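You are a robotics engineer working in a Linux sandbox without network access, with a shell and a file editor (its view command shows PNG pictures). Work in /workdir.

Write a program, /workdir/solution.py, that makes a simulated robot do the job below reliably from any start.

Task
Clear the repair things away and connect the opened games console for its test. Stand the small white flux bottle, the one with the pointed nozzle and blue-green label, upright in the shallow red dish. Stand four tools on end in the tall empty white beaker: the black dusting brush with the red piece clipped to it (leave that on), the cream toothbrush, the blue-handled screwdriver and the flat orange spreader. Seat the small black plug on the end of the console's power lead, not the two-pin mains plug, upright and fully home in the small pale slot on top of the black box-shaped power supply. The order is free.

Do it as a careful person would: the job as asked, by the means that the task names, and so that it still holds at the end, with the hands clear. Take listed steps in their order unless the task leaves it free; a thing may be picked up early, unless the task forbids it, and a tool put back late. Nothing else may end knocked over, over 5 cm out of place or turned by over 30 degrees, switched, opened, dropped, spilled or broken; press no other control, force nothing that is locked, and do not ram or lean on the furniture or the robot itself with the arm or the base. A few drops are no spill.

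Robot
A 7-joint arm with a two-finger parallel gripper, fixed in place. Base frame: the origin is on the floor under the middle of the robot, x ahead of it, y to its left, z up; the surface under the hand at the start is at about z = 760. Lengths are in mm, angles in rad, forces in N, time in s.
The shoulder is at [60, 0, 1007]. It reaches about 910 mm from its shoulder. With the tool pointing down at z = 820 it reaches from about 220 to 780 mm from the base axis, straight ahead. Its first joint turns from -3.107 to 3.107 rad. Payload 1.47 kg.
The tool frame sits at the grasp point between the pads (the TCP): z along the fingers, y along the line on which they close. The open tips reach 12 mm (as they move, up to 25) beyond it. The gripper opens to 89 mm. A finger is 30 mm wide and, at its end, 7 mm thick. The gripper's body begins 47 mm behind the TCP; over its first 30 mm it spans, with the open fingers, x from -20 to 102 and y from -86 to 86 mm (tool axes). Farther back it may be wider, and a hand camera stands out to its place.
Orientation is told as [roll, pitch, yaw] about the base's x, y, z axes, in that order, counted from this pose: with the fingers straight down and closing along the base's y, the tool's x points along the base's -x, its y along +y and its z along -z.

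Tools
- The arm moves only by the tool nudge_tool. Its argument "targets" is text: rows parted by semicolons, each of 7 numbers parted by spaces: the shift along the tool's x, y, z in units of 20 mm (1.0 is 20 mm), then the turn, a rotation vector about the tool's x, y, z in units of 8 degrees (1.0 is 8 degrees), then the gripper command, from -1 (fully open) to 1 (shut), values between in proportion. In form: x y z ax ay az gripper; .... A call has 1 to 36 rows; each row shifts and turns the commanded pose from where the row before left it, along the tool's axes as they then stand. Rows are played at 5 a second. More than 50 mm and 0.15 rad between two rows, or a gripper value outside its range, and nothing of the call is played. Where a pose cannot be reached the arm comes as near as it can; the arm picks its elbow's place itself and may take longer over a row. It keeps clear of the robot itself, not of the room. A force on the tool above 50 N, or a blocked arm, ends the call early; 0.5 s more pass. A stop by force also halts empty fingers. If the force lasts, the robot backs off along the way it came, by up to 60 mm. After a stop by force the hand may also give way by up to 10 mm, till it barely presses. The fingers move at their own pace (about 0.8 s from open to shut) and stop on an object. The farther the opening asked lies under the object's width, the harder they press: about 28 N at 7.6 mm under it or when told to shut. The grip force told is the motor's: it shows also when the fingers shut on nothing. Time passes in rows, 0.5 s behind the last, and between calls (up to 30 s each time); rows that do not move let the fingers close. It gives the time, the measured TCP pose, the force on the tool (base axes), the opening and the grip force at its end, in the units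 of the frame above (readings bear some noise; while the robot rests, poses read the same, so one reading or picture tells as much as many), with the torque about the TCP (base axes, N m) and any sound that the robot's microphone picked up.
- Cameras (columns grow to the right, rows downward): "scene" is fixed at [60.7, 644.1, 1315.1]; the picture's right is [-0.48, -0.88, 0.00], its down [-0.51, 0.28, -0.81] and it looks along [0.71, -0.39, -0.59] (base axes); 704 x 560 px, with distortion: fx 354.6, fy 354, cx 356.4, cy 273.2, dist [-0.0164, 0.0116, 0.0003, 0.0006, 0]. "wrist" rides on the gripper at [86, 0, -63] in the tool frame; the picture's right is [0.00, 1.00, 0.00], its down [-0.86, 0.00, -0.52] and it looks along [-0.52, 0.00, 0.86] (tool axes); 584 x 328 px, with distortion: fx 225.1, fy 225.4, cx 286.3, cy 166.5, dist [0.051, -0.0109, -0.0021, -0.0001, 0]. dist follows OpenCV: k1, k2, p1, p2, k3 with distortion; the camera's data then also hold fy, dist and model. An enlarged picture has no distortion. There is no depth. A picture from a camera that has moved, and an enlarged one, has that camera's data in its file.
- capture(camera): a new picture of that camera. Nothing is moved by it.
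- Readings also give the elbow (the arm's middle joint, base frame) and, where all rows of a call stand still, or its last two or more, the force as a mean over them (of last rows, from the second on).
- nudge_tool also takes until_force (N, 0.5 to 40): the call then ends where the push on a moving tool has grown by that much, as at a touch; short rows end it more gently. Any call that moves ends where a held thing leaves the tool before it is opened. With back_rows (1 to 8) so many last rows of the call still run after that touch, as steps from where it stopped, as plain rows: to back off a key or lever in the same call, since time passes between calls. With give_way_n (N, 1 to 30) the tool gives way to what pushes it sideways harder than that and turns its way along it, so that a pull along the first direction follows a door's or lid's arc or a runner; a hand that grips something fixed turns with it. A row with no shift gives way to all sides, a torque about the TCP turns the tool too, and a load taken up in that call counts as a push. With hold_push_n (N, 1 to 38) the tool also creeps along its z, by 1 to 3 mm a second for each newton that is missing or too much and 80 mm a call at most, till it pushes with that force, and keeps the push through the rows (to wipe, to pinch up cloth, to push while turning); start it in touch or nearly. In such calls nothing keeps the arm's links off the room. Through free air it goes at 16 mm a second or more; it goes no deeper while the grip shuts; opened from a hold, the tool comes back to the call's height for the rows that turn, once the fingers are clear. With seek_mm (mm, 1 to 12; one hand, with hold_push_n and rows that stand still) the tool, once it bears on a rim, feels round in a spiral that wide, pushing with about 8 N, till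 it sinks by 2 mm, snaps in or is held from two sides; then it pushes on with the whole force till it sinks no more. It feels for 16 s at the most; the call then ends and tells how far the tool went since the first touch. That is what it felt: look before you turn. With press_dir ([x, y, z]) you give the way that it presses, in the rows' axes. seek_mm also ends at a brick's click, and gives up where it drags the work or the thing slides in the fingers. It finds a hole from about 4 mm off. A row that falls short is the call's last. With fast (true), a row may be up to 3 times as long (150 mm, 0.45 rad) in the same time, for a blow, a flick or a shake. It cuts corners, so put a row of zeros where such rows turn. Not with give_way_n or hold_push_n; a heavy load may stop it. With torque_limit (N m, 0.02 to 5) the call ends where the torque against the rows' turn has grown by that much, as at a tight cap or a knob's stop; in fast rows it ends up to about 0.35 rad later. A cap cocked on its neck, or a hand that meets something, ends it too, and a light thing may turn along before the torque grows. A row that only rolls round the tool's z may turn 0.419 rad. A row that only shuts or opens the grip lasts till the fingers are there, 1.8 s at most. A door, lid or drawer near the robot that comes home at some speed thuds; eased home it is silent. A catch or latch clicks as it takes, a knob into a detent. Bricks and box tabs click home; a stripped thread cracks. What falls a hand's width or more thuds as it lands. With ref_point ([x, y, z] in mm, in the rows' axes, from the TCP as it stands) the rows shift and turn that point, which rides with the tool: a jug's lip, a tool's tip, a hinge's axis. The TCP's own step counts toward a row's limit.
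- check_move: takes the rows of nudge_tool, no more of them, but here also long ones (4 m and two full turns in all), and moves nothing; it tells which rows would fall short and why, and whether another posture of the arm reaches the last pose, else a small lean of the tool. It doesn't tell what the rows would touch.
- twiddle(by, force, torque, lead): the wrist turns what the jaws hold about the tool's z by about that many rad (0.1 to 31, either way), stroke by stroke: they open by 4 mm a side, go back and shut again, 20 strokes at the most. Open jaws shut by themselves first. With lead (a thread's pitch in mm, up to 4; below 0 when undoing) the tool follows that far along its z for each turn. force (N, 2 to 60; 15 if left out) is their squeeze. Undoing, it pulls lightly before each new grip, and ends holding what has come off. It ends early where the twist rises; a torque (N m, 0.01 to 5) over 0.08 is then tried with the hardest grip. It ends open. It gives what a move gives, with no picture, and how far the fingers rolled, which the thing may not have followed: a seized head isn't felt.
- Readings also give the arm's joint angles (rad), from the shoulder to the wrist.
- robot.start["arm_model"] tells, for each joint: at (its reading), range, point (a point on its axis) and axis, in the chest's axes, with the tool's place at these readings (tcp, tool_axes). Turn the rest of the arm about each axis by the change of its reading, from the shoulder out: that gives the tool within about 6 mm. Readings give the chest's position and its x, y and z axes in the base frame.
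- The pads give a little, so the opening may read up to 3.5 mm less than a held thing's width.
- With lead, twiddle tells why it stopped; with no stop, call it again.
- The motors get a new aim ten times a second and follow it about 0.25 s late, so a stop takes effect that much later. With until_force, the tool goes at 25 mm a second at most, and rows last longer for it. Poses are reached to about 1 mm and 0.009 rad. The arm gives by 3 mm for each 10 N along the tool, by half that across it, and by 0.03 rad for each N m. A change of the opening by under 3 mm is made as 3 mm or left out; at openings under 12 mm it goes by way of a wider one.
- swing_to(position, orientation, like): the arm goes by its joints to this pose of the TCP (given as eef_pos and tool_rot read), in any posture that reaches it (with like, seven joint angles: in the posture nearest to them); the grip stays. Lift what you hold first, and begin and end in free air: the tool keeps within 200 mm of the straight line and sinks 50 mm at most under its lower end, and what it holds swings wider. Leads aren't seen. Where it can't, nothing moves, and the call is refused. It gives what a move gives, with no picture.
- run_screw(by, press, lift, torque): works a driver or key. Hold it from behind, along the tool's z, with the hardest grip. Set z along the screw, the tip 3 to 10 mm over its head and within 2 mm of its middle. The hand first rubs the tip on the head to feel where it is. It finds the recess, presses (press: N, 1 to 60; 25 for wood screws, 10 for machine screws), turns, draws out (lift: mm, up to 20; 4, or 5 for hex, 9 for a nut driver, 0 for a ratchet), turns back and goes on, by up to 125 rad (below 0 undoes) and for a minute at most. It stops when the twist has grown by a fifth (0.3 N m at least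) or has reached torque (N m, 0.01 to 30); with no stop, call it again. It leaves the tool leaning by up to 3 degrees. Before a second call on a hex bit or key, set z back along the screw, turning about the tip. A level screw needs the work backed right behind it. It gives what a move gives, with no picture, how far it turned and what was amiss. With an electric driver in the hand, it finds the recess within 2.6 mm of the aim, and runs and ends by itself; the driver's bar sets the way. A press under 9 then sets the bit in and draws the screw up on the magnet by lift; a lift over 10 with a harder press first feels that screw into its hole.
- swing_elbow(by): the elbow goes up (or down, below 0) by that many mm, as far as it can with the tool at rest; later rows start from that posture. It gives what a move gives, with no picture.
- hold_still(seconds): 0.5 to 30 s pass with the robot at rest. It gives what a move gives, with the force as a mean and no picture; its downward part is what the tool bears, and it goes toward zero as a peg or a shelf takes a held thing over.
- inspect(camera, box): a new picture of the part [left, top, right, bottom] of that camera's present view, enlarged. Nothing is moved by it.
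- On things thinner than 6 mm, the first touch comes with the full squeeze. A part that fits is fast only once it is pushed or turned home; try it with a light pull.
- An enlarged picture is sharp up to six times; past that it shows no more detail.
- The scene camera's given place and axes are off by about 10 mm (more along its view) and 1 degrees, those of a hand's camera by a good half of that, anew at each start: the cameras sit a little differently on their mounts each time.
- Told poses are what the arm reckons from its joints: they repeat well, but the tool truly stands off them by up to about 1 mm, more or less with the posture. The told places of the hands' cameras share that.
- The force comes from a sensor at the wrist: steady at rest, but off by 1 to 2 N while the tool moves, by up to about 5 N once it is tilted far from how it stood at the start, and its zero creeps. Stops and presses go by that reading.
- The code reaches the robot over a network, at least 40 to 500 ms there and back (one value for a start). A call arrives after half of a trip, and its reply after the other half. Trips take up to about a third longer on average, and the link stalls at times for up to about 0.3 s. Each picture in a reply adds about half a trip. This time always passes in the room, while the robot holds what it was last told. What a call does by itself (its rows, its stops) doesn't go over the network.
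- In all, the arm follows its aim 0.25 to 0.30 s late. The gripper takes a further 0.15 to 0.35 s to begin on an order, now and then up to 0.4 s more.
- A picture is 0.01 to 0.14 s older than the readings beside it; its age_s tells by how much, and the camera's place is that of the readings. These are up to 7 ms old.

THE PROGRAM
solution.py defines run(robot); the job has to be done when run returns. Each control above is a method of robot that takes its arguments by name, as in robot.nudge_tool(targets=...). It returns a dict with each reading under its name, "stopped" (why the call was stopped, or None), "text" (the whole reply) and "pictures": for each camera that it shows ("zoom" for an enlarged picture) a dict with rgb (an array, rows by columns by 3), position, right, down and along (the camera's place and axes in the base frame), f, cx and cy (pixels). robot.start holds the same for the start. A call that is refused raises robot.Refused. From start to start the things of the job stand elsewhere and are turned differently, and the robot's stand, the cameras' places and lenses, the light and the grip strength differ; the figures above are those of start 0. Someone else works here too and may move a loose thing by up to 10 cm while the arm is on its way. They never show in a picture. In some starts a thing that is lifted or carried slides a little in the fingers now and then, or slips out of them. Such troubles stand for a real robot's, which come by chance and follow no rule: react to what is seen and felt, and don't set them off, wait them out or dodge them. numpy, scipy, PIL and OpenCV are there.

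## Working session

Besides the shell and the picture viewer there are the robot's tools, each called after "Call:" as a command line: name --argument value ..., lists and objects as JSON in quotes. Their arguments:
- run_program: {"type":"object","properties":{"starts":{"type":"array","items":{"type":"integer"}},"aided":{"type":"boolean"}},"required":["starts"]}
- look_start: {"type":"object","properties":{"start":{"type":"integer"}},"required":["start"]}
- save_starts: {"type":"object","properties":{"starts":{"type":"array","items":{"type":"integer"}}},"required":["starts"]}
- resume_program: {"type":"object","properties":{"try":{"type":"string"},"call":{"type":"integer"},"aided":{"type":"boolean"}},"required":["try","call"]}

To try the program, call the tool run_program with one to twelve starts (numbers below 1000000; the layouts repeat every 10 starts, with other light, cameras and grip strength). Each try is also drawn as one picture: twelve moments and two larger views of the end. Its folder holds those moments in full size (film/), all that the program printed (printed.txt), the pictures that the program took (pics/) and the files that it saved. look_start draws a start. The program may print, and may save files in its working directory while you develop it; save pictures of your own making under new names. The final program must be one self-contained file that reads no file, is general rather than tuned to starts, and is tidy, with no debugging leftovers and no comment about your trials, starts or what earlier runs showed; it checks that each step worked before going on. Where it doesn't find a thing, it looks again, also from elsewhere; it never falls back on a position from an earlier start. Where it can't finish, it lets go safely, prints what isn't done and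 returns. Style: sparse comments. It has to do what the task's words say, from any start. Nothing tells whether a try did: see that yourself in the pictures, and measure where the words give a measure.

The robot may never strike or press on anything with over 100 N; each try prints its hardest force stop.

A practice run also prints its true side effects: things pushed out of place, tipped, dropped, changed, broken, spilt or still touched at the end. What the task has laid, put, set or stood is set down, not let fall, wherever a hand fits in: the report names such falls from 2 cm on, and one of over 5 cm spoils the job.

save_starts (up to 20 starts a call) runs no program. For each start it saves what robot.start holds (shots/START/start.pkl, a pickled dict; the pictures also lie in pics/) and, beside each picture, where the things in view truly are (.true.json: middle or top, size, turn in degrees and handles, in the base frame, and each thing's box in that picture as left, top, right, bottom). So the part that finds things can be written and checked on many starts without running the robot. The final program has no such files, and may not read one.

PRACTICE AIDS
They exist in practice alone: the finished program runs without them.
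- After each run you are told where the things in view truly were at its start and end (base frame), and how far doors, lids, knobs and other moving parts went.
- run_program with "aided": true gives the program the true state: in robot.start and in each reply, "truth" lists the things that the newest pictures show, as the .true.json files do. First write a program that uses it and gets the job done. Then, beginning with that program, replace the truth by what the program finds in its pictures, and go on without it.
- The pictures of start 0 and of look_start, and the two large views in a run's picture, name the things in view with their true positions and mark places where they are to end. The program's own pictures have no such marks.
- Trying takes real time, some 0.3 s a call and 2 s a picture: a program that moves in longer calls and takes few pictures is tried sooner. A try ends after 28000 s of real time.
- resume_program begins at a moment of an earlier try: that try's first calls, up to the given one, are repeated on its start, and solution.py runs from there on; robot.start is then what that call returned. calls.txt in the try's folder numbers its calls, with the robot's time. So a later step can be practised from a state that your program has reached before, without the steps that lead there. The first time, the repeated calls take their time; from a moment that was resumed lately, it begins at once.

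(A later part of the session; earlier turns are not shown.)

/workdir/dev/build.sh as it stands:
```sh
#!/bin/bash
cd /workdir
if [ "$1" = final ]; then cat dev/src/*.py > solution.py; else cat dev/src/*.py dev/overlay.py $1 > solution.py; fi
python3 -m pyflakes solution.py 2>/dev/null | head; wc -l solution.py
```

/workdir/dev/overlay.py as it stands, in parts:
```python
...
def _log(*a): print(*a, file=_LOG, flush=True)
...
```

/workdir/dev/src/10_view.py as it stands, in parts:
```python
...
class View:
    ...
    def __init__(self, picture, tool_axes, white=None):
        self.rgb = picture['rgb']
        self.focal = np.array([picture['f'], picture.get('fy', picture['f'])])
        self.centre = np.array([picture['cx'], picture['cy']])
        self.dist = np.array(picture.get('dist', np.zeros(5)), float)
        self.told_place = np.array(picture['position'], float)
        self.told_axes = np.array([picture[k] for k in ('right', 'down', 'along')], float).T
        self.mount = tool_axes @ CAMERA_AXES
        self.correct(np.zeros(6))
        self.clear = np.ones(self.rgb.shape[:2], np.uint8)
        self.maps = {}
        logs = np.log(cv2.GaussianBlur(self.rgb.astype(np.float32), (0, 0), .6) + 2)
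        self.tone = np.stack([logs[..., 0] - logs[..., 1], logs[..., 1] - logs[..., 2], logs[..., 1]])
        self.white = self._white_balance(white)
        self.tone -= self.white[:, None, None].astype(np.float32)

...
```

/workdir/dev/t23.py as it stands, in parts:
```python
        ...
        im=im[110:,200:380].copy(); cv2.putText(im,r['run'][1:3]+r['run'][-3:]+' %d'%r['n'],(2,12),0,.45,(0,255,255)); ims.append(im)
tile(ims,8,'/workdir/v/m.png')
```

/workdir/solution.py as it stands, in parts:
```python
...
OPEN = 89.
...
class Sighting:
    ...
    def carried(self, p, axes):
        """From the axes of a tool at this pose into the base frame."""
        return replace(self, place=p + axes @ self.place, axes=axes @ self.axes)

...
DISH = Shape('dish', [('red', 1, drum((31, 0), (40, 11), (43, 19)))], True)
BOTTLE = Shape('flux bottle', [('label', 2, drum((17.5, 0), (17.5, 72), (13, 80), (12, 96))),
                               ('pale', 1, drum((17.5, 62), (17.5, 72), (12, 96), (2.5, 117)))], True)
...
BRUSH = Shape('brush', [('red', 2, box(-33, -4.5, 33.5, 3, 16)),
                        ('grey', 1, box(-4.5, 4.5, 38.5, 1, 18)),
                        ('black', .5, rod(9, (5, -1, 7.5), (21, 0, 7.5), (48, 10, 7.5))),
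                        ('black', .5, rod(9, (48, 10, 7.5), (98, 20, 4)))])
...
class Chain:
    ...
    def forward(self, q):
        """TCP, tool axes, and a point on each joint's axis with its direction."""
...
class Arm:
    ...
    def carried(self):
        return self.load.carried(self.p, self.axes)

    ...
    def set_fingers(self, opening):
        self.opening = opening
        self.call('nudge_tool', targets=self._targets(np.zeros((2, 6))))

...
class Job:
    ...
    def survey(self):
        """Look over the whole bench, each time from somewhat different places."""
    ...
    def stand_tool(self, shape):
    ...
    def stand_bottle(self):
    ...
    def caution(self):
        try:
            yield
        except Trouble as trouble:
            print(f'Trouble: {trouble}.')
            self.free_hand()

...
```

```bash
cd /workdir; ls runs/023_start60/pics | tail -6; cat > dev/ends.py <<'EOF'
import sys,glob,json,os,cv2,numpy as np,re
ims=[]
for d in sorted(glob.glob('/workdir/runs/%s_*'%sys.argv[1]),key=lambda d:int(d.split('start')[1])):
    W=sorted(glob.glob(d+'/pics/*_wrist.png')); Z=sorted(glob.glob(d+'/pics/*_zoom.png'))
    b=cv2.imread(W[-2])[40:240,192:392]; dish=cv2.imread(W[-1])[60:220,212:372]; z=cv2.imread(Z[-1]); h,w=z.shape[:2]; z=z[:,w//2-h//2:w//2+h//2]
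    im=np.vstack([cv2.resize(b,(320,320),interpolation=cv2.INTER_CUBIC),np.hstack([dish,cv2.resize(z,(160,160),interpolation=cv2.INTER_AREA)])])
    cv2.putText(im,d.split('start')[1],(4,18),0,.7,(0,255,255),2); ims.append(im)
n=5 if len(ims)<=10 else 6
while len(ims)%n: ims.append(ims[0]*0)
cv2.imwrite('/workdir/v/m.png',np.vstack([np.hstack(ims[i:i+n]) for i in range(0,len(ims),n)]))
EOF
python3 dev/ends.py 023
```

```text
267_wrist.json
267_wrist.png
269_zoom.json
269_zoom.png
271_wrist.json
271_wrist.png
```

View /workdir/v/m.png

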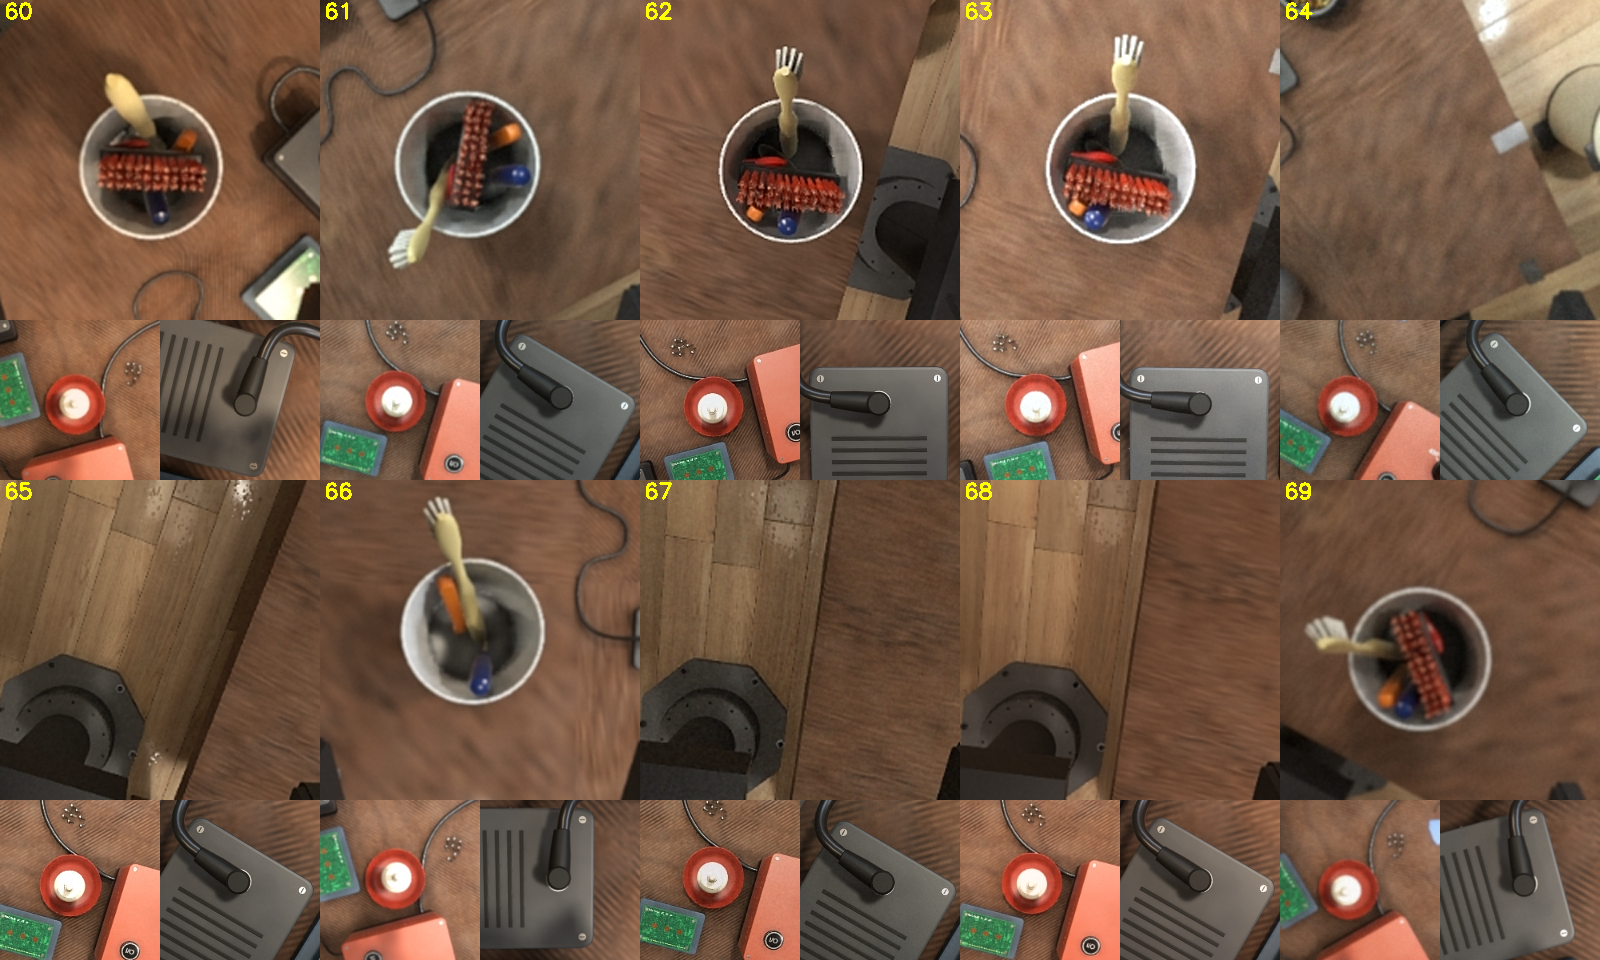

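```bash
cd /workdir; cat > dev/ends.py <<'EOF'
import sys,glob,json,os,cv2,numpy as np,re
ims=[]; only=sys.argv[2:]
for d in sorted(glob.glob('/workdir/runs/%s_*'%sys.argv[1]),key=lambda d:int(d.split('start')[1])):
    if only and d.split('start')[1] not in only: continue
    W=sorted(glob.glob(d+'/pics/*_wrist.png')); Z=sorted(glob.glob(d+'/pics/*_zoom.png'))
    def over_beaker(f):
        j=json.load(open(f[:-3]+'json')); return 1100<j['position'][2]<1132 and j['position'][0]<600 and j['position'][1]<260 and cv2.imread(f)[100:180,252:332].std()>28 and j['along'][2]<-.96
    f=next((f for f in W[-2::-1] if over_beaker(f)),W[-2])
    b=cv2.imread(f)[40:240,192:392]; dish=cv2.imread(W[-1])[60:220,212:372]; z=cv2.imread(Z[-1]); h,w=z.shape[:2]; z=z[:,w//2-h//2:w//2+h//2]
    im=np.vstack([cv2.resize(b,(280,280),interpolation=cv2.INTER_CUBIC),np.hstack([dish[10:150,10:150],cv2.resize(z,(140,140),interpolation=cv2.INTER_AREA)])])
    cv2.putText(im,d.split('start')[1]+' -%d'%(len(W)-W.index(f)),(4,18),0,.7,(0,255,255),2); ims.append(im)
n=min(len(ims),5 if len(ims)<=10 else 6)
while len(ims)%n: ims.append(ims[0]*0)
cv2.imwrite('/workdir/v/m.png',np.vstack([np.hstack(ims[i:i+n]) for i in range(0,len(ims),n)]))
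EOF
python3 dev/ends.py 023 64 65 67 68
```

```text
(no output)
```

View /workdir/v/m.png

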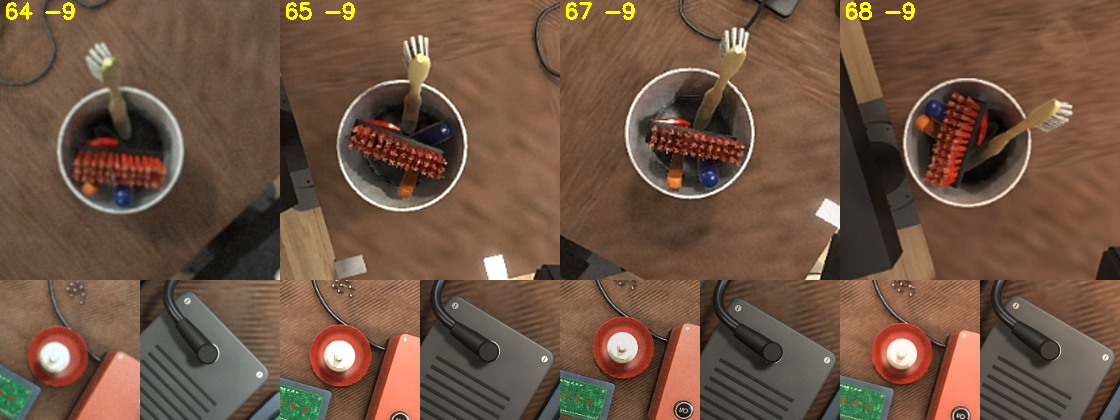

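```bash
cd /workdir; cp solution.py dev/solution_023.py; cat > dev/x_data.py <<'EOF'
_swing0 = Arm.swing; _dropped = set()
_rng = np.random.default_rng(int(abs(hash(tuple(np.round(_pk.load(open('start.pkl','rb'))['pictures']['wrist']['position'],1))))) % 10**6) if False else None
def _swing1(self, q):
    global _rng
    if _rng is None: _rng = np.random.default_rng(int(self.lens['f'] * 1000))
    if self.load is not None and self.load.shape.name not in _dropped and self.load.shape in _DROP:
        path = np.linspace(self.q, q, 21); p, axes, _, _ = self.chain.forward(path); at = p + axes @ self.load.place
        if self.load.shape is BRUSH: ok = np.nonzero(at[:, 0] < _rng.uniform(480, 720))[0]
        else: ok = np.nonzero(at[:, 1] < self.bench.things[DISH].place[1] + _rng.uniform(30, 220))[0]
        if len(ok):
            if ok[0]: _swing0(self, path[ok[0]])
            _dropped.add(self.load.shape.name); load = self.load; self.load = None
            _log('DROP', load.shape.name, load.carried(self.p, self.axes).place)
            self.set_fingers(min(self.gap + 12, OPEN)); self.load = load; self.set_fingers(0)
    _swing0(self, q)
Arm.swing = _swing1
_DROP = (BRUSH, BOTTLE)
EOF
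cat > dev/x_collect.py <<'EOF'
def _run_collect(self):
    self.survey()
    with self.caution(): self.stand_bottle()
    with self.caution(): self.stand_tool(BRUSH)
    self.survey()
Job.run = _run_collect
EOF
cat dev/x_data.py dev/x_collect.py > /tmp/x.py; dev/build.sh /tmp/x.py
```

```text
1573 solution.py
```

Call:
run_program --starts '[50,51,52,53,54,55,56,57,58,59]' --aided true

```text
start 50: the program ran to its end; ended at 137 s after 73 calls; force stops 0; side effects: flux bottle was dropped, not set down; picture: runs/024_start50/film.png
truly, at the start (base frame, mm): flux bottle middle [560.0, 663.0, 803.0], turned -145.0 degrees; screw dish top [740.0, 110.0, 764.0], turned -90.0 degrees; dusting brush middle [868.0, 241.0, 769.0], turned -81.0 degrees; water beaker middle [460.0, 138.0, 825.0], turned -8.0 degrees; toothbrush middle [349.0, 53.0, 767.0], turned -104.0 degrees; torx screwdriver middle [401.0, 537.0, 767.0], turned -45.0 degrees; paste spreader middle [378.0, 388.0, 764.0], turned -8.0 degrees; console lead plug middle [738.0, 277.0, 771.0], turned -89.0 degrees; console power supply middle [610.0, 255.0, 784.0], turned 180.0 degrees; alcohol bottle cap middle [574.0, 472.0, 924.0], turned -89.0 degrees; 12 V key middle [570.0, 258.0, 810.0], slid to -0.0 (shut 0.0, open 2.0); isopropyl alcohol bottle middle [574.0, 472.0, 844.0], turned -89.0 degrees
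truly, at the end (base frame, mm): flux bottle middle [597.0, 278.0, 851.0], turned -154.0 degrees; screw dish top [740.0, 110.0, 764.0], turned -90.0 degrees; dusting brush middle [709.0, 204.0, 779.0], turned 146.0 degrees; water beaker middle [460.0, 138.0, 825.0], turned -8.0 degrees; toothbrush middle [349.0, 53.0, 767.0], turned -104.0 degrees; torx screwdriver middle [401.0, 537.0, 767.0], turned -45.0 degrees; paste spreader middle [378.0, 388.0, 764.0], turned -8.0 degrees; console lead plug middle [738.0, 277.0, 771.0], turned -89.0 degrees; console power supply middle [610.0, 255.0, 784.0], turned 180.0 degrees; brass wool middle [670.0, -210.0, 782.0], slid to -0.0 (shut 0.0, open 12.0); brass wool tip cleaner middle [670.0, -210.0, 774.0], turned -90.0 degrees; soldering iron middle [707.0, -115.0, 800.0], turned 0.0 degrees; soldering iron lead middle [580.0, -6.0, 769.0]; soldering iron stand middle [700.0, -115.0, 783.0], turned -90.0 degrees; temperature dial middle [732.0, -24.0, 853.0], turned to -120.0 degrees (shut -120.0, open 120.0); soldering station power key middle [690.0, 28.0, 846.0], slid to -0.0 (shut 0.0, open 2.0)
truly, parts that move: 12 V key slides from 0 (shut) to 2 (open) mm: -0 at the start, -0 to -0 on the way, -0 at the end; resistor box lid turns from 0 (shut) to 105 (open) degrees: -0 at the start, -0 to -0 on the way, -0 at the end; cooling fan rotor turns from 0 (shut) to 360 (open) degrees: -0 at the start, -0 to -0 on the way, -0 at the end; soldering station power key slides from 0 (shut) to 2 (open) mm: -0 at the start, -0 to -0 on the way, -0 at the end; temperature dial turns from -120 (shut) to 120 (open) degrees: -120 at the start, -120 to -120 on the way, -120 at the end; brass wool slides from 0 (shut) to 12 (open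) mm: -0 at the start, -0 to -0 on the way, -0 at the end; near box latch turns from 0 (shut) to 90 (open) degrees: -0 at the start, -0 to -0 on the way, -0 at the end
Trouble: the flux bottle slipped out of the fingers.
Trouble: the brush slipped out of the fingers.

start 51: the program ran to its end; ended at 108 s after 70 calls; force stops 0; side effects: flux bottle tipped; flux bottle was dropped, not set down; picture: runs/024_start51/film.png
truly, at the start (base frame, mm): flux bottle middle [543.0, 535.0, 803.0], turned -104.0 degrees; screw dish top [690.0, -90.0, 764.0], turned -90.0 degrees; dusting brush middle [818.0, 41.0, 769.0], turned -81.0 degrees; water beaker middle [402.0, -281.0, 825.0], turned 127.0 degrees; toothbrush middle [318.0, 20.0, 767.0], turned 154.0 degrees; torx screwdriver middle [447.0, 290.0, 767.0], turned -109.0 degrees; paste spreader middle [394.0, -136.0, 764.0], turned 18.0 degrees; console lead plug middle [688.0, 77.0, 771.0], turned -89.0 degrees; console power supply middle [560.0, 55.0, 784.0], turned 180.0 degrees; 12 V key middle [520.0, 58.0, 810.0], slid to -0.0 (shut 0.0, open 2.0); soldering station power key middle [640.0, -172.0, 846.0], slid to -0.0 (shut 0.0, open 2.0); soldering iron lead middle [530.0, -206.0, 769.0]; alcohol bottle cap middle [524.0, 272.0, 924.0], turned -89.0 degrees; practice board middle [605.0, -45.0, 770.0], turned -90.0 degrees; temperature dial middle [682.0, -224.0, 853.0], turned to -120.0 degrees (shut -120.0, open 120.0)
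truly, at the end (base frame, mm): flux bottle middle [543.0, 130.0, 780.0], turned -94.0 degrees; screw dish top [690.0, -90.0, 764.0], turned -90.0 degrees; dusting brush middle [797.0, 35.0, 769.0], turned -82.0 degrees; water beaker middle [402.0, -281.0, 825.0], turned 127.0 degrees; toothbrush middle [318.0, 20.0, 767.0], turned 154.0 degrees; torx screwdriver middle [447.0, 290.0, 767.0], turned -109.0 degrees; paste spreader middle [394.0, -136.0, 764.0], turned 18.0 degrees; console lead plug middle [687.0, 77.0, 771.0], turned -89.0 degrees; console power supply middle [560.0, 55.0, 784.0], turned 180.0 degrees; soldering station power key middle [640.0, -172.0, 846.0], slid to -0.0 (shut 0.0, open 2.0); soldering iron lead middle [530.0, -206.0, 769.0]; temperature dial middle [682.0, -224.0, 853.0], turned to -120.0 degrees (shut -120.0, open 120.0); soldering iron middle [657.0, -315.0, 800.0], turned 0.0 degrees; soldering station middle [670.0, -200.0, 802.0], turned -90.0 degrees; soldering iron stand middle [650.0, -315.0, 783.0], turned -90.0 degrees; practice board middle [605.0, -45.0, 770.0], turned -90.0 degrees
truly, parts that move: 12 V key slides from 0 (shut) to 2 (open) mm: -0 at the start, -0 to -0 on the way, -0 at the end; soldering station power key slides from 0 (shut) to 2 (open) mm: -0 at the start, -0 to -0 on the way, -0 at the end; temperature dial turns from -120 (shut) to 120 (open) degrees: -120 at the start, -120 to -120 on the way, -120 at the end; brass wool slides from 0 (shut) to 12 (open) mm: -0 at the start, -0 to -0 on the way, -0 at the end; cooling fan rotor turns from 0 (shut) to 360 (open) degrees: -0 at the start, -0 to -0 on the way, -0 at the end; resistor box lid turns from 0 (shut) to 105 (open) degrees: -0 at the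 start, -0 to -0 on the way, -0 at the end; near box latch turns from 0 (shut) to 90 (open) degrees: -0 at the start, -0 to -0 on the way, -0 at the end
Trouble: the flux bottle slipped out of the fingers.
Trouble: the brush slipped out of the fingers.

start 52: the program ran to its end; ended at 129 s after 71 calls; force stops 0; side effects: flux bottle tipped; flux bottle was dropped, not set down; picture: runs/024_start52/film.png
truly, at the start (base frame, mm): flux bottle middle [373.0, 487.0, 803.0], turned -122.0 degrees; screw dish top [740.0, 60.0, 764.0], turned -90.0 degrees; dusting brush middle [868.0, 191.0, 769.0], turned -81.0 degrees; water beaker middle [358.0, -92.0, 825.0], turned -53.0 degrees; toothbrush middle [410.0, 155.0, 767.0], turned -90.0 degrees; torx screwdriver middle [373.0, 607.0, 767.0], turned 110.0 degrees; paste spreader middle [301.0, 346.0, 764.0], turned -87.0 degrees; console lead plug middle [738.0, 227.0, 771.0], turned -89.0 degrees; console power supply middle [610.0, 205.0, 784.0], turned 180.0 degrees; soldering iron lead middle [580.0, -56.0, 769.0]; soldering station power key middle [690.0, -22.0, 846.0], slid to -0.0 (shut 0.0, open 2.0); temperature dial middle [732.0, -74.0, 853.0], turned to -120.0 degrees (shut -120.0, open 120.0); soldering iron middle [707.0, -165.0, 800.0], turned 0.0 degrees; 12 V key middle [570.0, 208.0, 810.0], slid to -0.0 (shut 0.0, open 2.0)
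truly, at the end (base frame, mm): flux bottle middle [532.0, 334.0, 776.0], turned -180.0 degrees; screw dish top [740.0, 60.0, 764.0], turned -90.0 degrees; dusting brush middle [492.0, 134.0, 776.0], turned -116.0 degrees; water beaker middle [358.0, -92.0, 825.0], turned -53.0 degrees; toothbrush middle [410.0, 155.0, 767.0], turned -90.0 degrees; torx screwdriver middle [373.0, 607.0, 767.0], turned 110.0 degrees; paste spreader middle [301.0, 346.0, 764.0], turned -87.0 degrees; console lead plug middle [738.0, 227.0, 771.0], turned -89.0 degrees; console power supply middle [610.0, 205.0, 784.0], turned 180.0 degrees; brass wool middle [670.0, -260.0, 782.0], slid to -0.0 (shut 0.0, open 12.0); soldering iron middle [707.0, -165.0, 800.0], turned 0.0 degrees; soldering iron lead middle [580.0, -56.0, 769.0]; brass wool tip cleaner middle [670.0, -260.0, 774.0], turned -90.0 degrees; soldering station power key middle [690.0, -22.0, 846.0], slid to -0.0 (shut 0.0, open 2.0); temperature dial middle [732.0, -74.0, 853.0], turned to -120.0 degrees (shut -120.0, open 120.0); soldering iron stand middle [700.0, -165.0, 783.0], turned -90.0 degrees
truly, parts that move: soldering station power key slides from 0 (shut) to 2 (open) mm: -0 at the start, -0 to -0 on the way, -0 at the end; temperature dial turns from -120 (shut) to 120 (open) degrees: -120 at the start, -120 to -120 on the way, -120 at the end; 12 V key slides from 0 (shut) to 2 (open) mm: -0 at the start, -0 to -0 on the way, -0 at the end; brass wool slides from 0 (shut) to 12 (open) mm: -0 at the start, -0 to -0 on the way, -0 at the end; cooling fan rotor turns from 0 (shut) to 360 (open) degrees: -0 at the start, -0 to -0 on the way, -0 at the end; resistor box lid turns from 0 (shut) to 105 (open)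 degrees: -0 at the start, -0 to -0 on the way, -0 at the end; near box latch turns from 0 (shut) to 90 (open) degrees: -0 at the start, -0 to -0 on the way, -0 at the end
Trouble: the flux bottle slipped out of the fingers.
Trouble: the brush slipped out of the fingers.

start 53: the program ran to its end; ended at 127 s after 75 calls; force stops 0; side effects: flux bottle tipped; flux bottle was dropped, not set down; picture: runs/024_start53/film.png
truly, at the start (base frame, mm): flux bottle middle [442.0, 741.0, 803.0], turned -156.0 degrees; screw dish top [690.0, 110.0, 764.0], turned -90.0 degrees; dusting brush middle [818.0, 241.0, 769.0], turned -81.0 degrees; water beaker middle [364.0, -119.0, 825.0], turned -103.0 degrees; toothbrush middle [366.0, 493.0, 767.0], turned 37.0 degrees; torx screwdriver middle [406.0, 348.0, 767.0], turned -75.0 degrees; paste spreader middle [289.0, 133.0, 764.0], turned -111.0 degrees; console lead plug middle [688.0, 277.0, 771.0], turned -89.0 degrees; console power supply middle [560.0, 255.0, 784.0], turned 180.0 degrees; alcohol bottle cap middle [524.0, 472.0, 924.0], turned -89.0 degrees; 12 V key middle [520.0, 258.0, 810.0], slid to -0.0 (shut 0.0, open 2.0)
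truly, at the end (base frame, mm): flux bottle middle [506.0, 241.0, 826.0], turned 101.0 degrees; screw dish top [690.0, 110.0, 764.0], turned -90.0 degrees; dusting brush middle [613.0, 92.0, 786.0], turned -147.0 degrees; water beaker middle [364.0, -119.0, 825.0], turned -103.0 degrees; toothbrush middle [366.0, 493.0, 767.0], turned 37.0 degrees; torx screwdriver middle [406.0, 348.0, 767.0], turned -75.0 degrees; paste spreader middle [289.0, 133.0, 764.0], turned -111.0 degrees; console lead plug middle [688.0, 277.0, 771.0], turned -89.0 degrees; console power supply middle [560.0, 255.0, 784.0], turned 180.0 degrees; brass wool middle [620.0, -210.0, 782.0], slid to -0.0 (shut 0.0, open 12.0); brass wool tip cleaner middle [620.0, -210.0, 774.0], turned -90.0 degrees; soldering iron middle [657.0, -115.0, 800.0], turned 0.0 degrees; temperature dial middle [682.0, -24.0, 853.0], turned to -120.0 degrees (shut -120.0, open 120.0); soldering iron stand middle [650.0, -115.0, 783.0], turned -90.0 degrees; soldering iron lead middle [530.0, -6.0, 769.0]; soldering station power key middle [640.0, 28.0, 846.0], slid to -0.0 (shut 0.0, open 2.0)
truly, parts that move: 12 V key slides from 0 (shut) to 2 (open) mm: -0 at the start, -0 to -0 on the way, -0 at the end; resistor box lid turns from 0 (shut) to 105 (open) degrees: -0 at the start, -0 to -0 on the way, -0 at the end; cooling fan rotor turns from 0 (shut) to 360 (open) degrees: -0 at the start, -0 to -0 on the way, -0 at the end; soldering station power key slides from 0 (shut) to 2 (open) mm: -0 at the start, -0 to -0 on the way, -0 at the end; temperature dial turns from -120 (shut) to 120 (open) degrees: -120 at the start, -120 to -120 on the way, -120 at the end; fume extractor key slides from 0 (shut) to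 2 (open) mm: -0 at the start, -0 to -0 on the way, -0 at the end; brass wool slides from 0 (shut) to 12 (open) mm: -0 at the start, -0 to -0 on the way, -0 at the end; near box latch turns from 0 (shut) to 90 (open) degrees: -0 at the start, -0 to -0 on the way, -0 at the end
Trouble: the flux bottle slipped out of the fingers.
Trouble: the brush slipped out of the fingers.

start 54: the program ran to its end; ended at 124 s after 74 calls; force stops 0; side effects: flux bottle tipped; flux bottle was dropped, not set down; picture: runs/024_start54/film.png
truly, at the start (base frame, mm): flux bottle middle [505.0, 557.0, 803.0], turned 111.0 degrees; screw dish top [690.0, 110.0, 764.0], turned -90.0 degrees; dusting brush middle [818.0, 241.0, 769.0], turned -81.0 degrees; water beaker middle [371.0, 43.0, 825.0], turned 10.0 degrees; toothbrush middle [309.0, 340.0, 767.0], turned 162.0 degrees; torx screwdriver middle [420.0, 539.0, 767.0], turned -53.0 degrees; paste spreader middle [257.0, 131.0, 764.0], turned 79.0 degrees; console lead plug middle [688.0, 277.0, 771.0], turned -89.0 degrees; console power supply middle [560.0, 255.0, 784.0], turned 180.0 degrees; alcohol bottle cap middle [524.0, 472.0, 924.0], turned -89.0 degrees; 12 V key middle [520.0, 258.0, 810.0], slid to -0.0 (shut 0.0, open 2.0); isopropyl alcohol bottle middle [524.0, 472.0, 844.0], turned -89.0 degrees; flux bottle nozzle cap middle [505.0, 557.0, 857.0], turned 111.0 degrees
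truly, at the end (base frame, mm): flux bottle middle [685.0, 192.0, 776.0], turned -32.0 degrees; screw dish top [690.0, 110.0, 764.0], turned -90.0 degrees; dusting brush middle [595.0, 122.0, 795.0], turned 108.0 degrees; water beaker middle [371.0, 43.0, 825.0], turned 10.0 degrees; toothbrush middle [309.0, 340.0, 767.0], turned 162.0 degrees; torx screwdriver middle [420.0, 539.0, 767.0], turned -53.0 degrees; paste spreader middle [257.0, 131.0, 764.0], turned 79.0 degrees; console lead plug middle [691.0, 275.0, 771.0], turned -86.0 degrees; console power supply middle [560.0, 255.0, 784.0], turned 180.0 degrees; brass wool middle [620.0, -210.0, 782.0], slid to -0.0 (shut 0.0, open 12.0); brass wool tip cleaner middle [620.0, -210.0, 774.0], turned -90.0 degrees; soldering iron middle [657.0, -115.0, 800.0], turned 0.0 degrees; temperature dial middle [682.0, -24.0, 853.0], turned to -120.0 degrees (shut -120.0, open 120.0); soldering iron lead middle [529.0, -7.0, 769.0]; soldering iron stand middle [650.0, -115.0, 783.0], turned -90.0 degrees; soldering station power key middle [640.0, 28.0, 846.0], slid to -0.0 (shut 0.0, open 2.0)
truly, parts that move: 12 V key slides from 0 (shut) to 2 (open) mm: -0 at the start, -0 to -0 on the way, -0 at the end; resistor box lid turns from 0 (shut) to 105 (open) degrees: -0 at the start, -0 to -0 on the way, -0 at the end; cooling fan rotor turns from 0 (shut) to 360 (open) degrees: -0 at the start, -0 to -0 on the way, -0 at the end; soldering station power key slides from 0 (shut) to 2 (open) mm: -0 at the start, -0 to -0 on the way, -0 at the end; temperature dial turns from -120 (shut) to 120 (open) degrees: -120 at the start, -120 to -120 on the way, -120 at the end; brass wool slides from 0 (shut) to 12 (open) mm: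 -0 at the start, -0 to -0 on the way, -0 at the end
Trouble: the flux bottle slipped out of the fingers.
Trouble: the brush slipped out of the fingers.

start 55: the program ran to its end; ended at 137 s after 71 calls; force stops 0; side effects: flux bottle tipped; flux bottle was dropped, not set down; picture: runs/024_start55/film.png
truly, at the start (base frame, mm): flux bottle middle [425.0, 401.0, 803.0], turned 120.0 degrees; screw dish top [690.0, 160.0, 764.0], turned -90.0 degrees; dusting brush middle [818.0, 291.0, 769.0], turned -81.0 degrees; water beaker middle [329.0, -84.0, 825.0], turned 106.0 degrees; toothbrush middle [313.0, 612.0, 767.0], turned 141.0 degrees; torx screwdriver middle [381.0, 760.0, 767.0], turned 145.0 degrees; paste spreader middle [298.0, 420.0, 764.0], turned -122.0 degrees; console lead plug middle [688.0, 327.0, 771.0], turned -89.0 degrees; console power supply middle [560.0, 305.0, 784.0], turned 180.0 degrees; soldering station power key middle [640.0, 78.0, 846.0], slid to -0.0 (shut 0.0, open 2.0); soldering iron lead middle [530.0, 44.0, 769.0]; temperature dial middle [682.0, 26.0, 853.0], turned to -120.0 degrees (shut -120.0, open 120.0); soldering iron middle [657.0, -65.0, 800.0], turned 0.0 degrees; soldering station middle [670.0, 50.0, 802.0], turned -90.0 degrees; brass wool middle [620.0, -160.0, 782.0], slid to -0.0 (shut 0.0, open 12.0); soldering iron stand middle [650.0, -65.0, 783.0], turned -90.0 degrees
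truly, at the end (base frame, mm): flux bottle middle [478.0, 382.0, 776.0], turned 101.0 degrees; screw dish top [690.0, 160.0, 764.0], turned -90.0 degrees; dusting brush middle [610.0, 155.0, 786.0], turned -73.0 degrees; water beaker middle [329.0, -84.0, 825.0], turned 106.0 degrees; toothbrush middle [313.0, 612.0, 767.0], turned 141.0 degrees; torx screwdriver middle [381.0, 760.0, 767.0], turned 145.0 degrees; paste spreader middle [298.0, 420.0, 764.0], turned -122.0 degrees; console lead plug middle [688.0, 327.0, 771.0], turned -89.0 degrees; console power supply middle [560.0, 305.0, 784.0], turned 180.0 degrees; brass wool middle [620.0, -160.0, 782.0], slid to -0.0 (shut 0.0, open 12.0); brass wool tip cleaner middle [620.0, -160.0, 774.0], turned -90.0 degrees; soldering iron middle [657.0, -65.0, 800.0], turned 0.0 degrees; soldering iron stand middle [650.0, -65.0, 783.0], turned -90.0 degrees; temperature dial middle [682.0, 26.0, 853.0], turned to -120.0 degrees (shut -120.0, open 120.0); soldering iron lead middle [530.0, 44.0, 769.0]; soldering station power key middle [640.0, 78.0, 846.0], slid to -0.0 (shut 0.0, open 2.0)
truly, parts that move: soldering station power key slides from 0 (shut) to 2 (open) mm: -0 at the start, -0 to -0 on the way, -0 at the end; temperature dial turns from -120 (shut) to 120 (open) degrees: -120 at the start, -120 to -120 on the way, -120 at the end; brass wool slides from 0 (shut) to 12 (open) mm: -0 at the start, -0 to -0 on the way, -0 at the end; fume extractor key slides from 0 (shut) to 2 (open) mm: -0 at the start, -0 to -0 on the way, -0 at the end; 12 V key slides from 0 (shut) to 2 (open) mm: -0 at the start, -0 to -0 on the way, -0 at the end; cooling fan rotor turns from 0 (shut) to 360 (open) degrees: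 -0 at the start, -0 to -0 on the way, -0 at the end; resistor box lid turns from 0 (shut) to 105 (open) degrees: -0 at the start, -0 to -0 on the way, -0 at the end
Trouble: the flux bottle slipped out of the fingers.
Trouble: the brush slipped out of the fingers.

start 56: the program ran to its end; ended at 128 s after 73 calls; force stops 0; side effects: flux bottle tipped; flux bottle was dropped, not set down; picture: runs/024_start56/film.png
truly, at the start (base frame, mm): flux bottle middle [375.0, 545.0, 803.0], turned 111.0 degrees; screw dish top [690.0, 160.0, 764.0], turned -90.0 degrees; dusting brush middle [818.0, 291.0, 769.0], turned -81.0 degrees; water beaker middle [390.0, -61.0, 825.0], turned 47.0 degrees; toothbrush middle [285.0, 356.0, 767.0], turned 155.0 degrees; torx screwdriver middle [335.0, 715.0, 767.0], turned 142.0 degrees; paste spreader middle [411.0, 202.0, 764.0], turned 79.0 degrees; console lead plug middle [688.0, 327.0, 771.0], turned -89.0 degrees; console power supply middle [560.0, 305.0, 784.0], turned 180.0 degrees; alcohol bottle cap middle [524.0, 522.0, 924.0], turned -89.0 degrees; 12 V key middle [520.0, 308.0, 810.0], slid to -0.0 (shut 0.0, open 2.0); flux bottle nozzle cap middle [375.0, 545.0, 857.0], turned 111.0 degrees; isopropyl alcohol bottle middle [524.0, 522.0, 844.0], turned -89.0 degrees; console front cover middle [580.0, 501.0, 785.0], turned -90.0 degrees
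truly, at the end (base frame, mm): flux bottle middle [497.0, 418.0, 776.0], turned -14.0 degrees; screw dish top [690.0, 160.0, 764.0], turned -90.0 degrees; dusting brush middle [618.0, 140.0, 784.0], turned -88.0 degrees; water beaker middle [390.0, -61.0, 825.0], turned 47.0 degrees; toothbrush middle [285.0, 356.0, 767.0], turned 155.0 degrees; torx screwdriver middle [335.0, 715.0, 767.0], turned 142.0 degrees; paste spreader middle [411.0, 202.0, 764.0], turned 79.0 degrees; console lead plug middle [688.0, 327.0, 771.0], turned -89.0 degrees; console power supply middle [560.0, 305.0, 784.0], turned 180.0 degrees; brass wool middle [620.0, -160.0, 782.0], slid to -0.0 (shut 0.0, open 12.0); brass wool tip cleaner middle [620.0, -160.0, 774.0], turned -90.0 degrees; soldering iron middle [657.0, -65.0, 800.0], turned 0.0 degrees; soldering iron stand middle [650.0, -65.0, 783.0], turned -90.0 degrees; temperature dial middle [682.0, 26.0, 853.0], turned to -120.0 degrees (shut -120.0, open 120.0); soldering iron lead middle [530.0, 44.0, 769.0]; soldering station power key middle [640.0, 78.0, 846.0], slid to -0.0 (shut 0.0, open 2.0)
truly, parts that move: 12 V key slides from 0 (shut) to 2 (open) mm: -0 at the start, -0 to -0 on the way, -0 at the end; resistor box lid turns from 0 (shut) to 105 (open) degrees: -0 at the start, -0 to -0 on the way, -0 at the end; cooling fan rotor turns from 0 (shut) to 360 (open) degrees: -0 at the start, -0 to -0 on the way, -0 at the end; soldering station power key slides from 0 (shut) to 2 (open) mm: -0 at the start, -0 to -0 on the way, -0 at the end; temperature dial turns from -120 (shut) to 120 (open) degrees: -120 at the start, -120 to -120 on the way, -120 at the end; extractor rotor turns from 0 (shut) to 360 (open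) degrees: -0.3 at the start, -0.3 to -0.3 on the way, -0.3 at the end; brass wool slides from 0 (shut) to 12 (open) mm: -0 at the start, -0 to -0 on the way, -0 at the end
Trouble: the flux bottle slipped out of the fingers.
Trouble: the brush slipped out of the fingers.

start 57: the program ran to its end; ended at 118 s after 72 calls; force stops 0; side effects: flux bottle tipped; flux bottle was dropped, not set down; picture: runs/024_start57/film.png
truly, at the start (base frame, mm): flux bottle middle [420.0, 344.0, 803.0], turned -152.0 degrees; screw dish top [690.0, 60.0, 764.0], turned -90.0 degrees; dusting brush middle [818.0, 191.0, 769.0], turned -81.0 degrees; water beaker middle [394.0, -167.0, 825.0], turned 83.0 degrees; toothbrush middle [339.0, 367.0, 767.0], turned 105.0 degrees; torx screwdriver middle [368.0, 595.0, 767.0], turned -123.0 degrees; paste spreader middle [400.0, 184.0, 764.0], turned -92.0 degrees; console lead plug middle [688.0, 227.0, 771.0], turned -89.0 degrees; console power supply middle [560.0, 205.0, 784.0], turned 180.0 degrees; soldering station power key middle [640.0, -22.0, 846.0], slid to -0.0 (shut 0.0, open 2.0); soldering iron lead middle [530.0, -56.0, 769.0]; 12 V key middle [520.0, 208.0, 810.0], slid to -0.0 (shut 0.0, open 2.0); temperature dial middle [682.0, -74.0, 853.0], turned to -120.0 degrees (shut -120.0, open 120.0); soldering station middle [670.0, -50.0, 802.0], turned -90.0 degrees; practice board middle [605.0, 105.0, 770.0], turned -90.0 degrees; soldering iron middle [657.0, -165.0, 800.0], turned 0.0 degrees
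truly, at the end (base frame, mm): flux bottle middle [384.0, 262.0, 776.0], turned -62.0 degrees; screw dish top [690.0, 60.0, 764.0], turned -90.0 degrees; dusting brush middle [626.0, 38.0, 786.0], turned -135.0 degrees; water beaker middle [394.0, -167.0, 825.0], turned 83.0 degrees; toothbrush middle [339.0, 367.0, 767.0], turned 105.0 degrees; torx screwdriver middle [368.0, 595.0, 767.0], turned -123.0 degrees; paste spreader middle [401.0, 172.0, 764.0], turned -92.0 degrees; console lead plug middle [688.0, 227.0, 771.0], turned -89.0 degrees; console power supply middle [560.0, 205.0, 784.0], turned 180.0 degrees; soldering iron middle [657.0, -165.0, 800.0], turned 0.0 degrees; brass wool middle [620.0, -260.0, 782.0], slid to -0.0 (shut 0.0, open 12.0); brass wool tip cleaner middle [620.0, -260.0, 774.0], turned -90.0 degrees; temperature dial middle [682.0, -74.0, 853.0], turned to -120.0 degrees (shut -120.0, open 120.0); soldering iron lead middle [530.0, -56.0, 769.0]; soldering station power key middle [640.0, -22.0, 846.0], slid to -0.0 (shut 0.0, open 2.0); soldering iron stand middle [650.0, -165.0, 783.0], turned -90.0 degrees
truly, parts that move: soldering station power key slides from 0 (shut) to 2 (open) mm: -0 at the start, -0 to -0 on the way, -0 at the end; 12 V key slides from 0 (shut) to 2 (open) mm: -0 at the start, -0 to -0 on the way, -0 at the end; temperature dial turns from -120 (shut) to 120 (open) degrees: -120 at the start, -120 to -120 on the way, -120 at the end; brass wool slides from 0 (shut) to 12 (open) mm: -0 at the start, -0 to -0 on the way, -0 at the end; cooling fan rotor turns from 0 (shut) to 360 (open) degrees: -0 at the start, -0 to -0 on the way, -0 at the end; resistor box lid turns from 0 (shut) to 105 (open) degrees: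 -0 at the start, -0 to -0 on the way, -0 at the end; near box latch turns from 0 (shut) to 90 (open) degrees: -0 at the start, -0 to -0 on the way, -0 at the end
Trouble: the flux bottle slipped out of the fingers.
Trouble: the brush slipped out of the fingers.

start 58: the program ran to its end; ended at 117 s after 72 calls; force stops 0; side effects: flux bottle tipped; flux bottle was dropped, not set down; picture: runs/024_start58/film.png
truly, at the start (base frame, mm): flux bottle middle [394.0, 472.0, 803.0], turned -59.0 degrees; screw dish top [690.0, 110.0, 764.0], turned -90.0 degrees; dusting brush middle [818.0, 241.0, 769.0], turned -81.0 degrees; water beaker middle [298.0, -4.0, 825.0], turned -169.0 degrees; toothbrush middle [286.0, 418.0, 767.0], turned 110.0 degrees; torx screwdriver middle [443.0, 699.0, 767.0], turned 49.0 degrees; paste spreader middle [331.0, 239.0, 764.0], turned -146.0 degrees; console lead plug middle [688.0, 277.0, 771.0], turned -89.0 degrees; console power supply middle [560.0, 255.0, 784.0], turned 180.0 degrees; soldering station power key middle [640.0, 28.0, 846.0], slid to -0.0 (shut 0.0, open 2.0); temperature dial middle [682.0, -24.0, 853.0], turned to -120.0 degrees (shut -120.0, open 120.0)
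truly, at the end (base frame, mm): flux bottle middle [493.0, 369.0, 776.0], turned -8.0 degrees; screw dish top [690.0, 110.0, 764.0], turned -90.0 degrees; dusting brush middle [563.0, 161.0, 785.0], turned -100.0 degrees; water beaker middle [298.0, -4.0, 825.0], turned -169.0 degrees; toothbrush middle [286.0, 418.0, 767.0], turned 110.0 degrees; torx screwdriver middle [443.0, 699.0, 767.0], turned 49.0 degrees; paste spreader middle [331.0, 239.0, 764.0], turned -146.0 degrees; console lead plug middle [688.0, 277.0, 771.0], turned -89.0 degrees; console power supply middle [560.0, 255.0, 784.0], turned 180.0 degrees; brass wool middle [620.0, -210.0, 782.0], slid to -0.0 (shut 0.0, open 12.0); brass wool tip cleaner middle [620.0, -210.0, 774.0], turned -90.0 degrees; soldering iron middle [657.0, -115.0, 800.0], turned 0.0 degrees; temperature dial middle [682.0, -24.0, 853.0], turned to -120.0 degrees (shut -120.0, open 120.0); soldering iron stand middle [650.0, -115.0, 783.0], turned -90.0 degrees; soldering iron lead middle [530.0, -6.0, 769.0]; soldering station power key middle [640.0, 28.0, 846.0], slid to -0.0 (shut 0.0, open 2.0)
truly, parts that move: soldering station power key slides from 0 (shut) to 2 (open) mm: -0 at the start, -0 to -0 on the way, -0 at the end; temperature dial turns from -120 (shut) to 120 (open) degrees: -120 at the start, -120 to -120 on the way, -120 at the end; 12 V key slides from 0 (shut) to 2 (open) mm: -0 at the start, -0 to -0 on the way, -0 at the end; resistor box lid turns from 0 (shut) to 105 (open) degrees: -0 at the start, -0 to -0 on the way, -0 at the end; cooling fan rotor turns from 0 (shut) to 360 (open) degrees: -0 at the start, -0 to -0 on the way, -0 at the end; brass wool slides from 0 (shut) to 12 (open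) mm: -0 at the start, -0 to -0 on the way, -0 at the end; near box latch turns from 0 (shut) to 90 (open) degrees: -0 at the start, -0 to -0 on the way, -0 at the end
Trouble: the flux bottle slipped out of the fingers.
Trouble: the brush slipped out of the fingers.

start 59: the program ran to its end; ended at 117 s after 73 calls; force stops 0; side effects: flux bottle tipped; flux bottle was dropped, not set down; picture: runs/024_start59/film.png
truly, at the start (base frame, mm): flux bottle middle [357.0, 640.0, 803.0], turned 113.0 degrees; screw dish top [690.0, 60.0, 764.0], turned -90.0 degrees; dusting brush middle [818.0, 191.0, 769.0], turned -81.0 degrees; water beaker middle [354.0, -125.0, 825.0], turned -86.0 degrees; toothbrush middle [268.0, 211.0, 767.0], turned -122.0 degrees; torx screwdriver middle [419.0, 496.0, 767.0], turned 132.0 degrees; paste spreader middle [308.0, 372.0, 764.0], turned 79.0 degrees; console lead plug middle [688.0, 227.0, 771.0], turned -89.0 degrees; console power supply middle [560.0, 205.0, 784.0], turned 180.0 degrees; alcohol bottle cap middle [524.0, 422.0, 924.0], turned -89.0 degrees; isopropyl alcohol bottle middle [524.0, 422.0, 844.0], turned -89.0 degrees; 12 V key middle [520.0, 208.0, 810.0], slid to -0.0 (shut 0.0, open 2.0); console front cover middle [580.0, 401.0, 785.0], turned -90.0 degrees; cooling fan rotor middle [675.0, 363.0, 813.0], turned to -0.0 degrees (shut 0.0, open 360.0); flux bottle nozzle cap middle [357.0, 640.0, 857.0], turned 113.0 degrees
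truly, at the end (base frame, mm): flux bottle middle [582.0, 256.0, 809.0], turned 87.0 degrees; screw dish top [690.0, 60.0, 764.0], turned -90.0 degrees; dusting brush middle [627.0, 35.0, 783.0], turned -82.0 degrees; water beaker middle [354.0, -125.0, 825.0], turned -86.0 degrees; toothbrush middle [268.0, 211.0, 767.0], turned -122.0 degrees; torx screwdriver middle [419.0, 496.0, 767.0], turned 132.0 degrees; paste spreader middle [308.0, 372.0, 764.0], turned 79.0 degrees; console lead plug middle [688.0, 227.0, 771.0], turned -89.0 degrees; console power supply middle [560.0, 205.0, 784.0], turned 180.0 degrees; soldering iron middle [657.0, -165.0, 800.0], turned 0.0 degrees; brass wool middle [620.0, -260.0, 782.0], slid to -0.0 (shut 0.0, open 12.0); brass wool tip cleaner middle [620.0, -260.0, 774.0], turned -90.0 degrees; temperature dial middle [682.0, -74.0, 853.0], turned to -120.0 degrees (shut -120.0, open 120.0); soldering iron lead middle [530.0, -56.0, 769.0]; soldering station power key middle [640.0, -22.0, 846.0], slid to -0.0 (shut 0.0, open 2.0); soldering iron stand middle [650.0, -165.0, 783.0], turned -90.0 degrees
truly, parts that move: 12 V key slides from 0 (shut) to 2 (open) mm: -0 at the start, -0 to -0 on the way, -0 at the end; cooling fan rotor turns from 0 (shut) to 360 (open) degrees: -0 at the start, -0 to -0 on the way, 0 at the end; resistor box lid turns from 0 (shut) to 105 (open) degrees: -0 at the start, -0 to -0 on the way, -0 at the end; near box latch turns from 0 (shut) to 90 (open) degrees: -0 at the start, -0 to -0 on the way, -0 at the end; soldering station power key slides from 0 (shut) to 2 (open) mm: -0 at the start, -0 to -0 on the way, -0 at the end; temperature dial turns from -120 (shut) to 120 (open) degrees: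 -120 at the start, -120 to -120 on the way, -120 at the end; brass wool slides from 0 (shut) to 12 (open) mm: -0 at the start, -0 to -0 on the way, -0 at the end
Trouble: the flux bottle slipped out of the fingers.
Trouble: the brush slipped out of the fingers.
```

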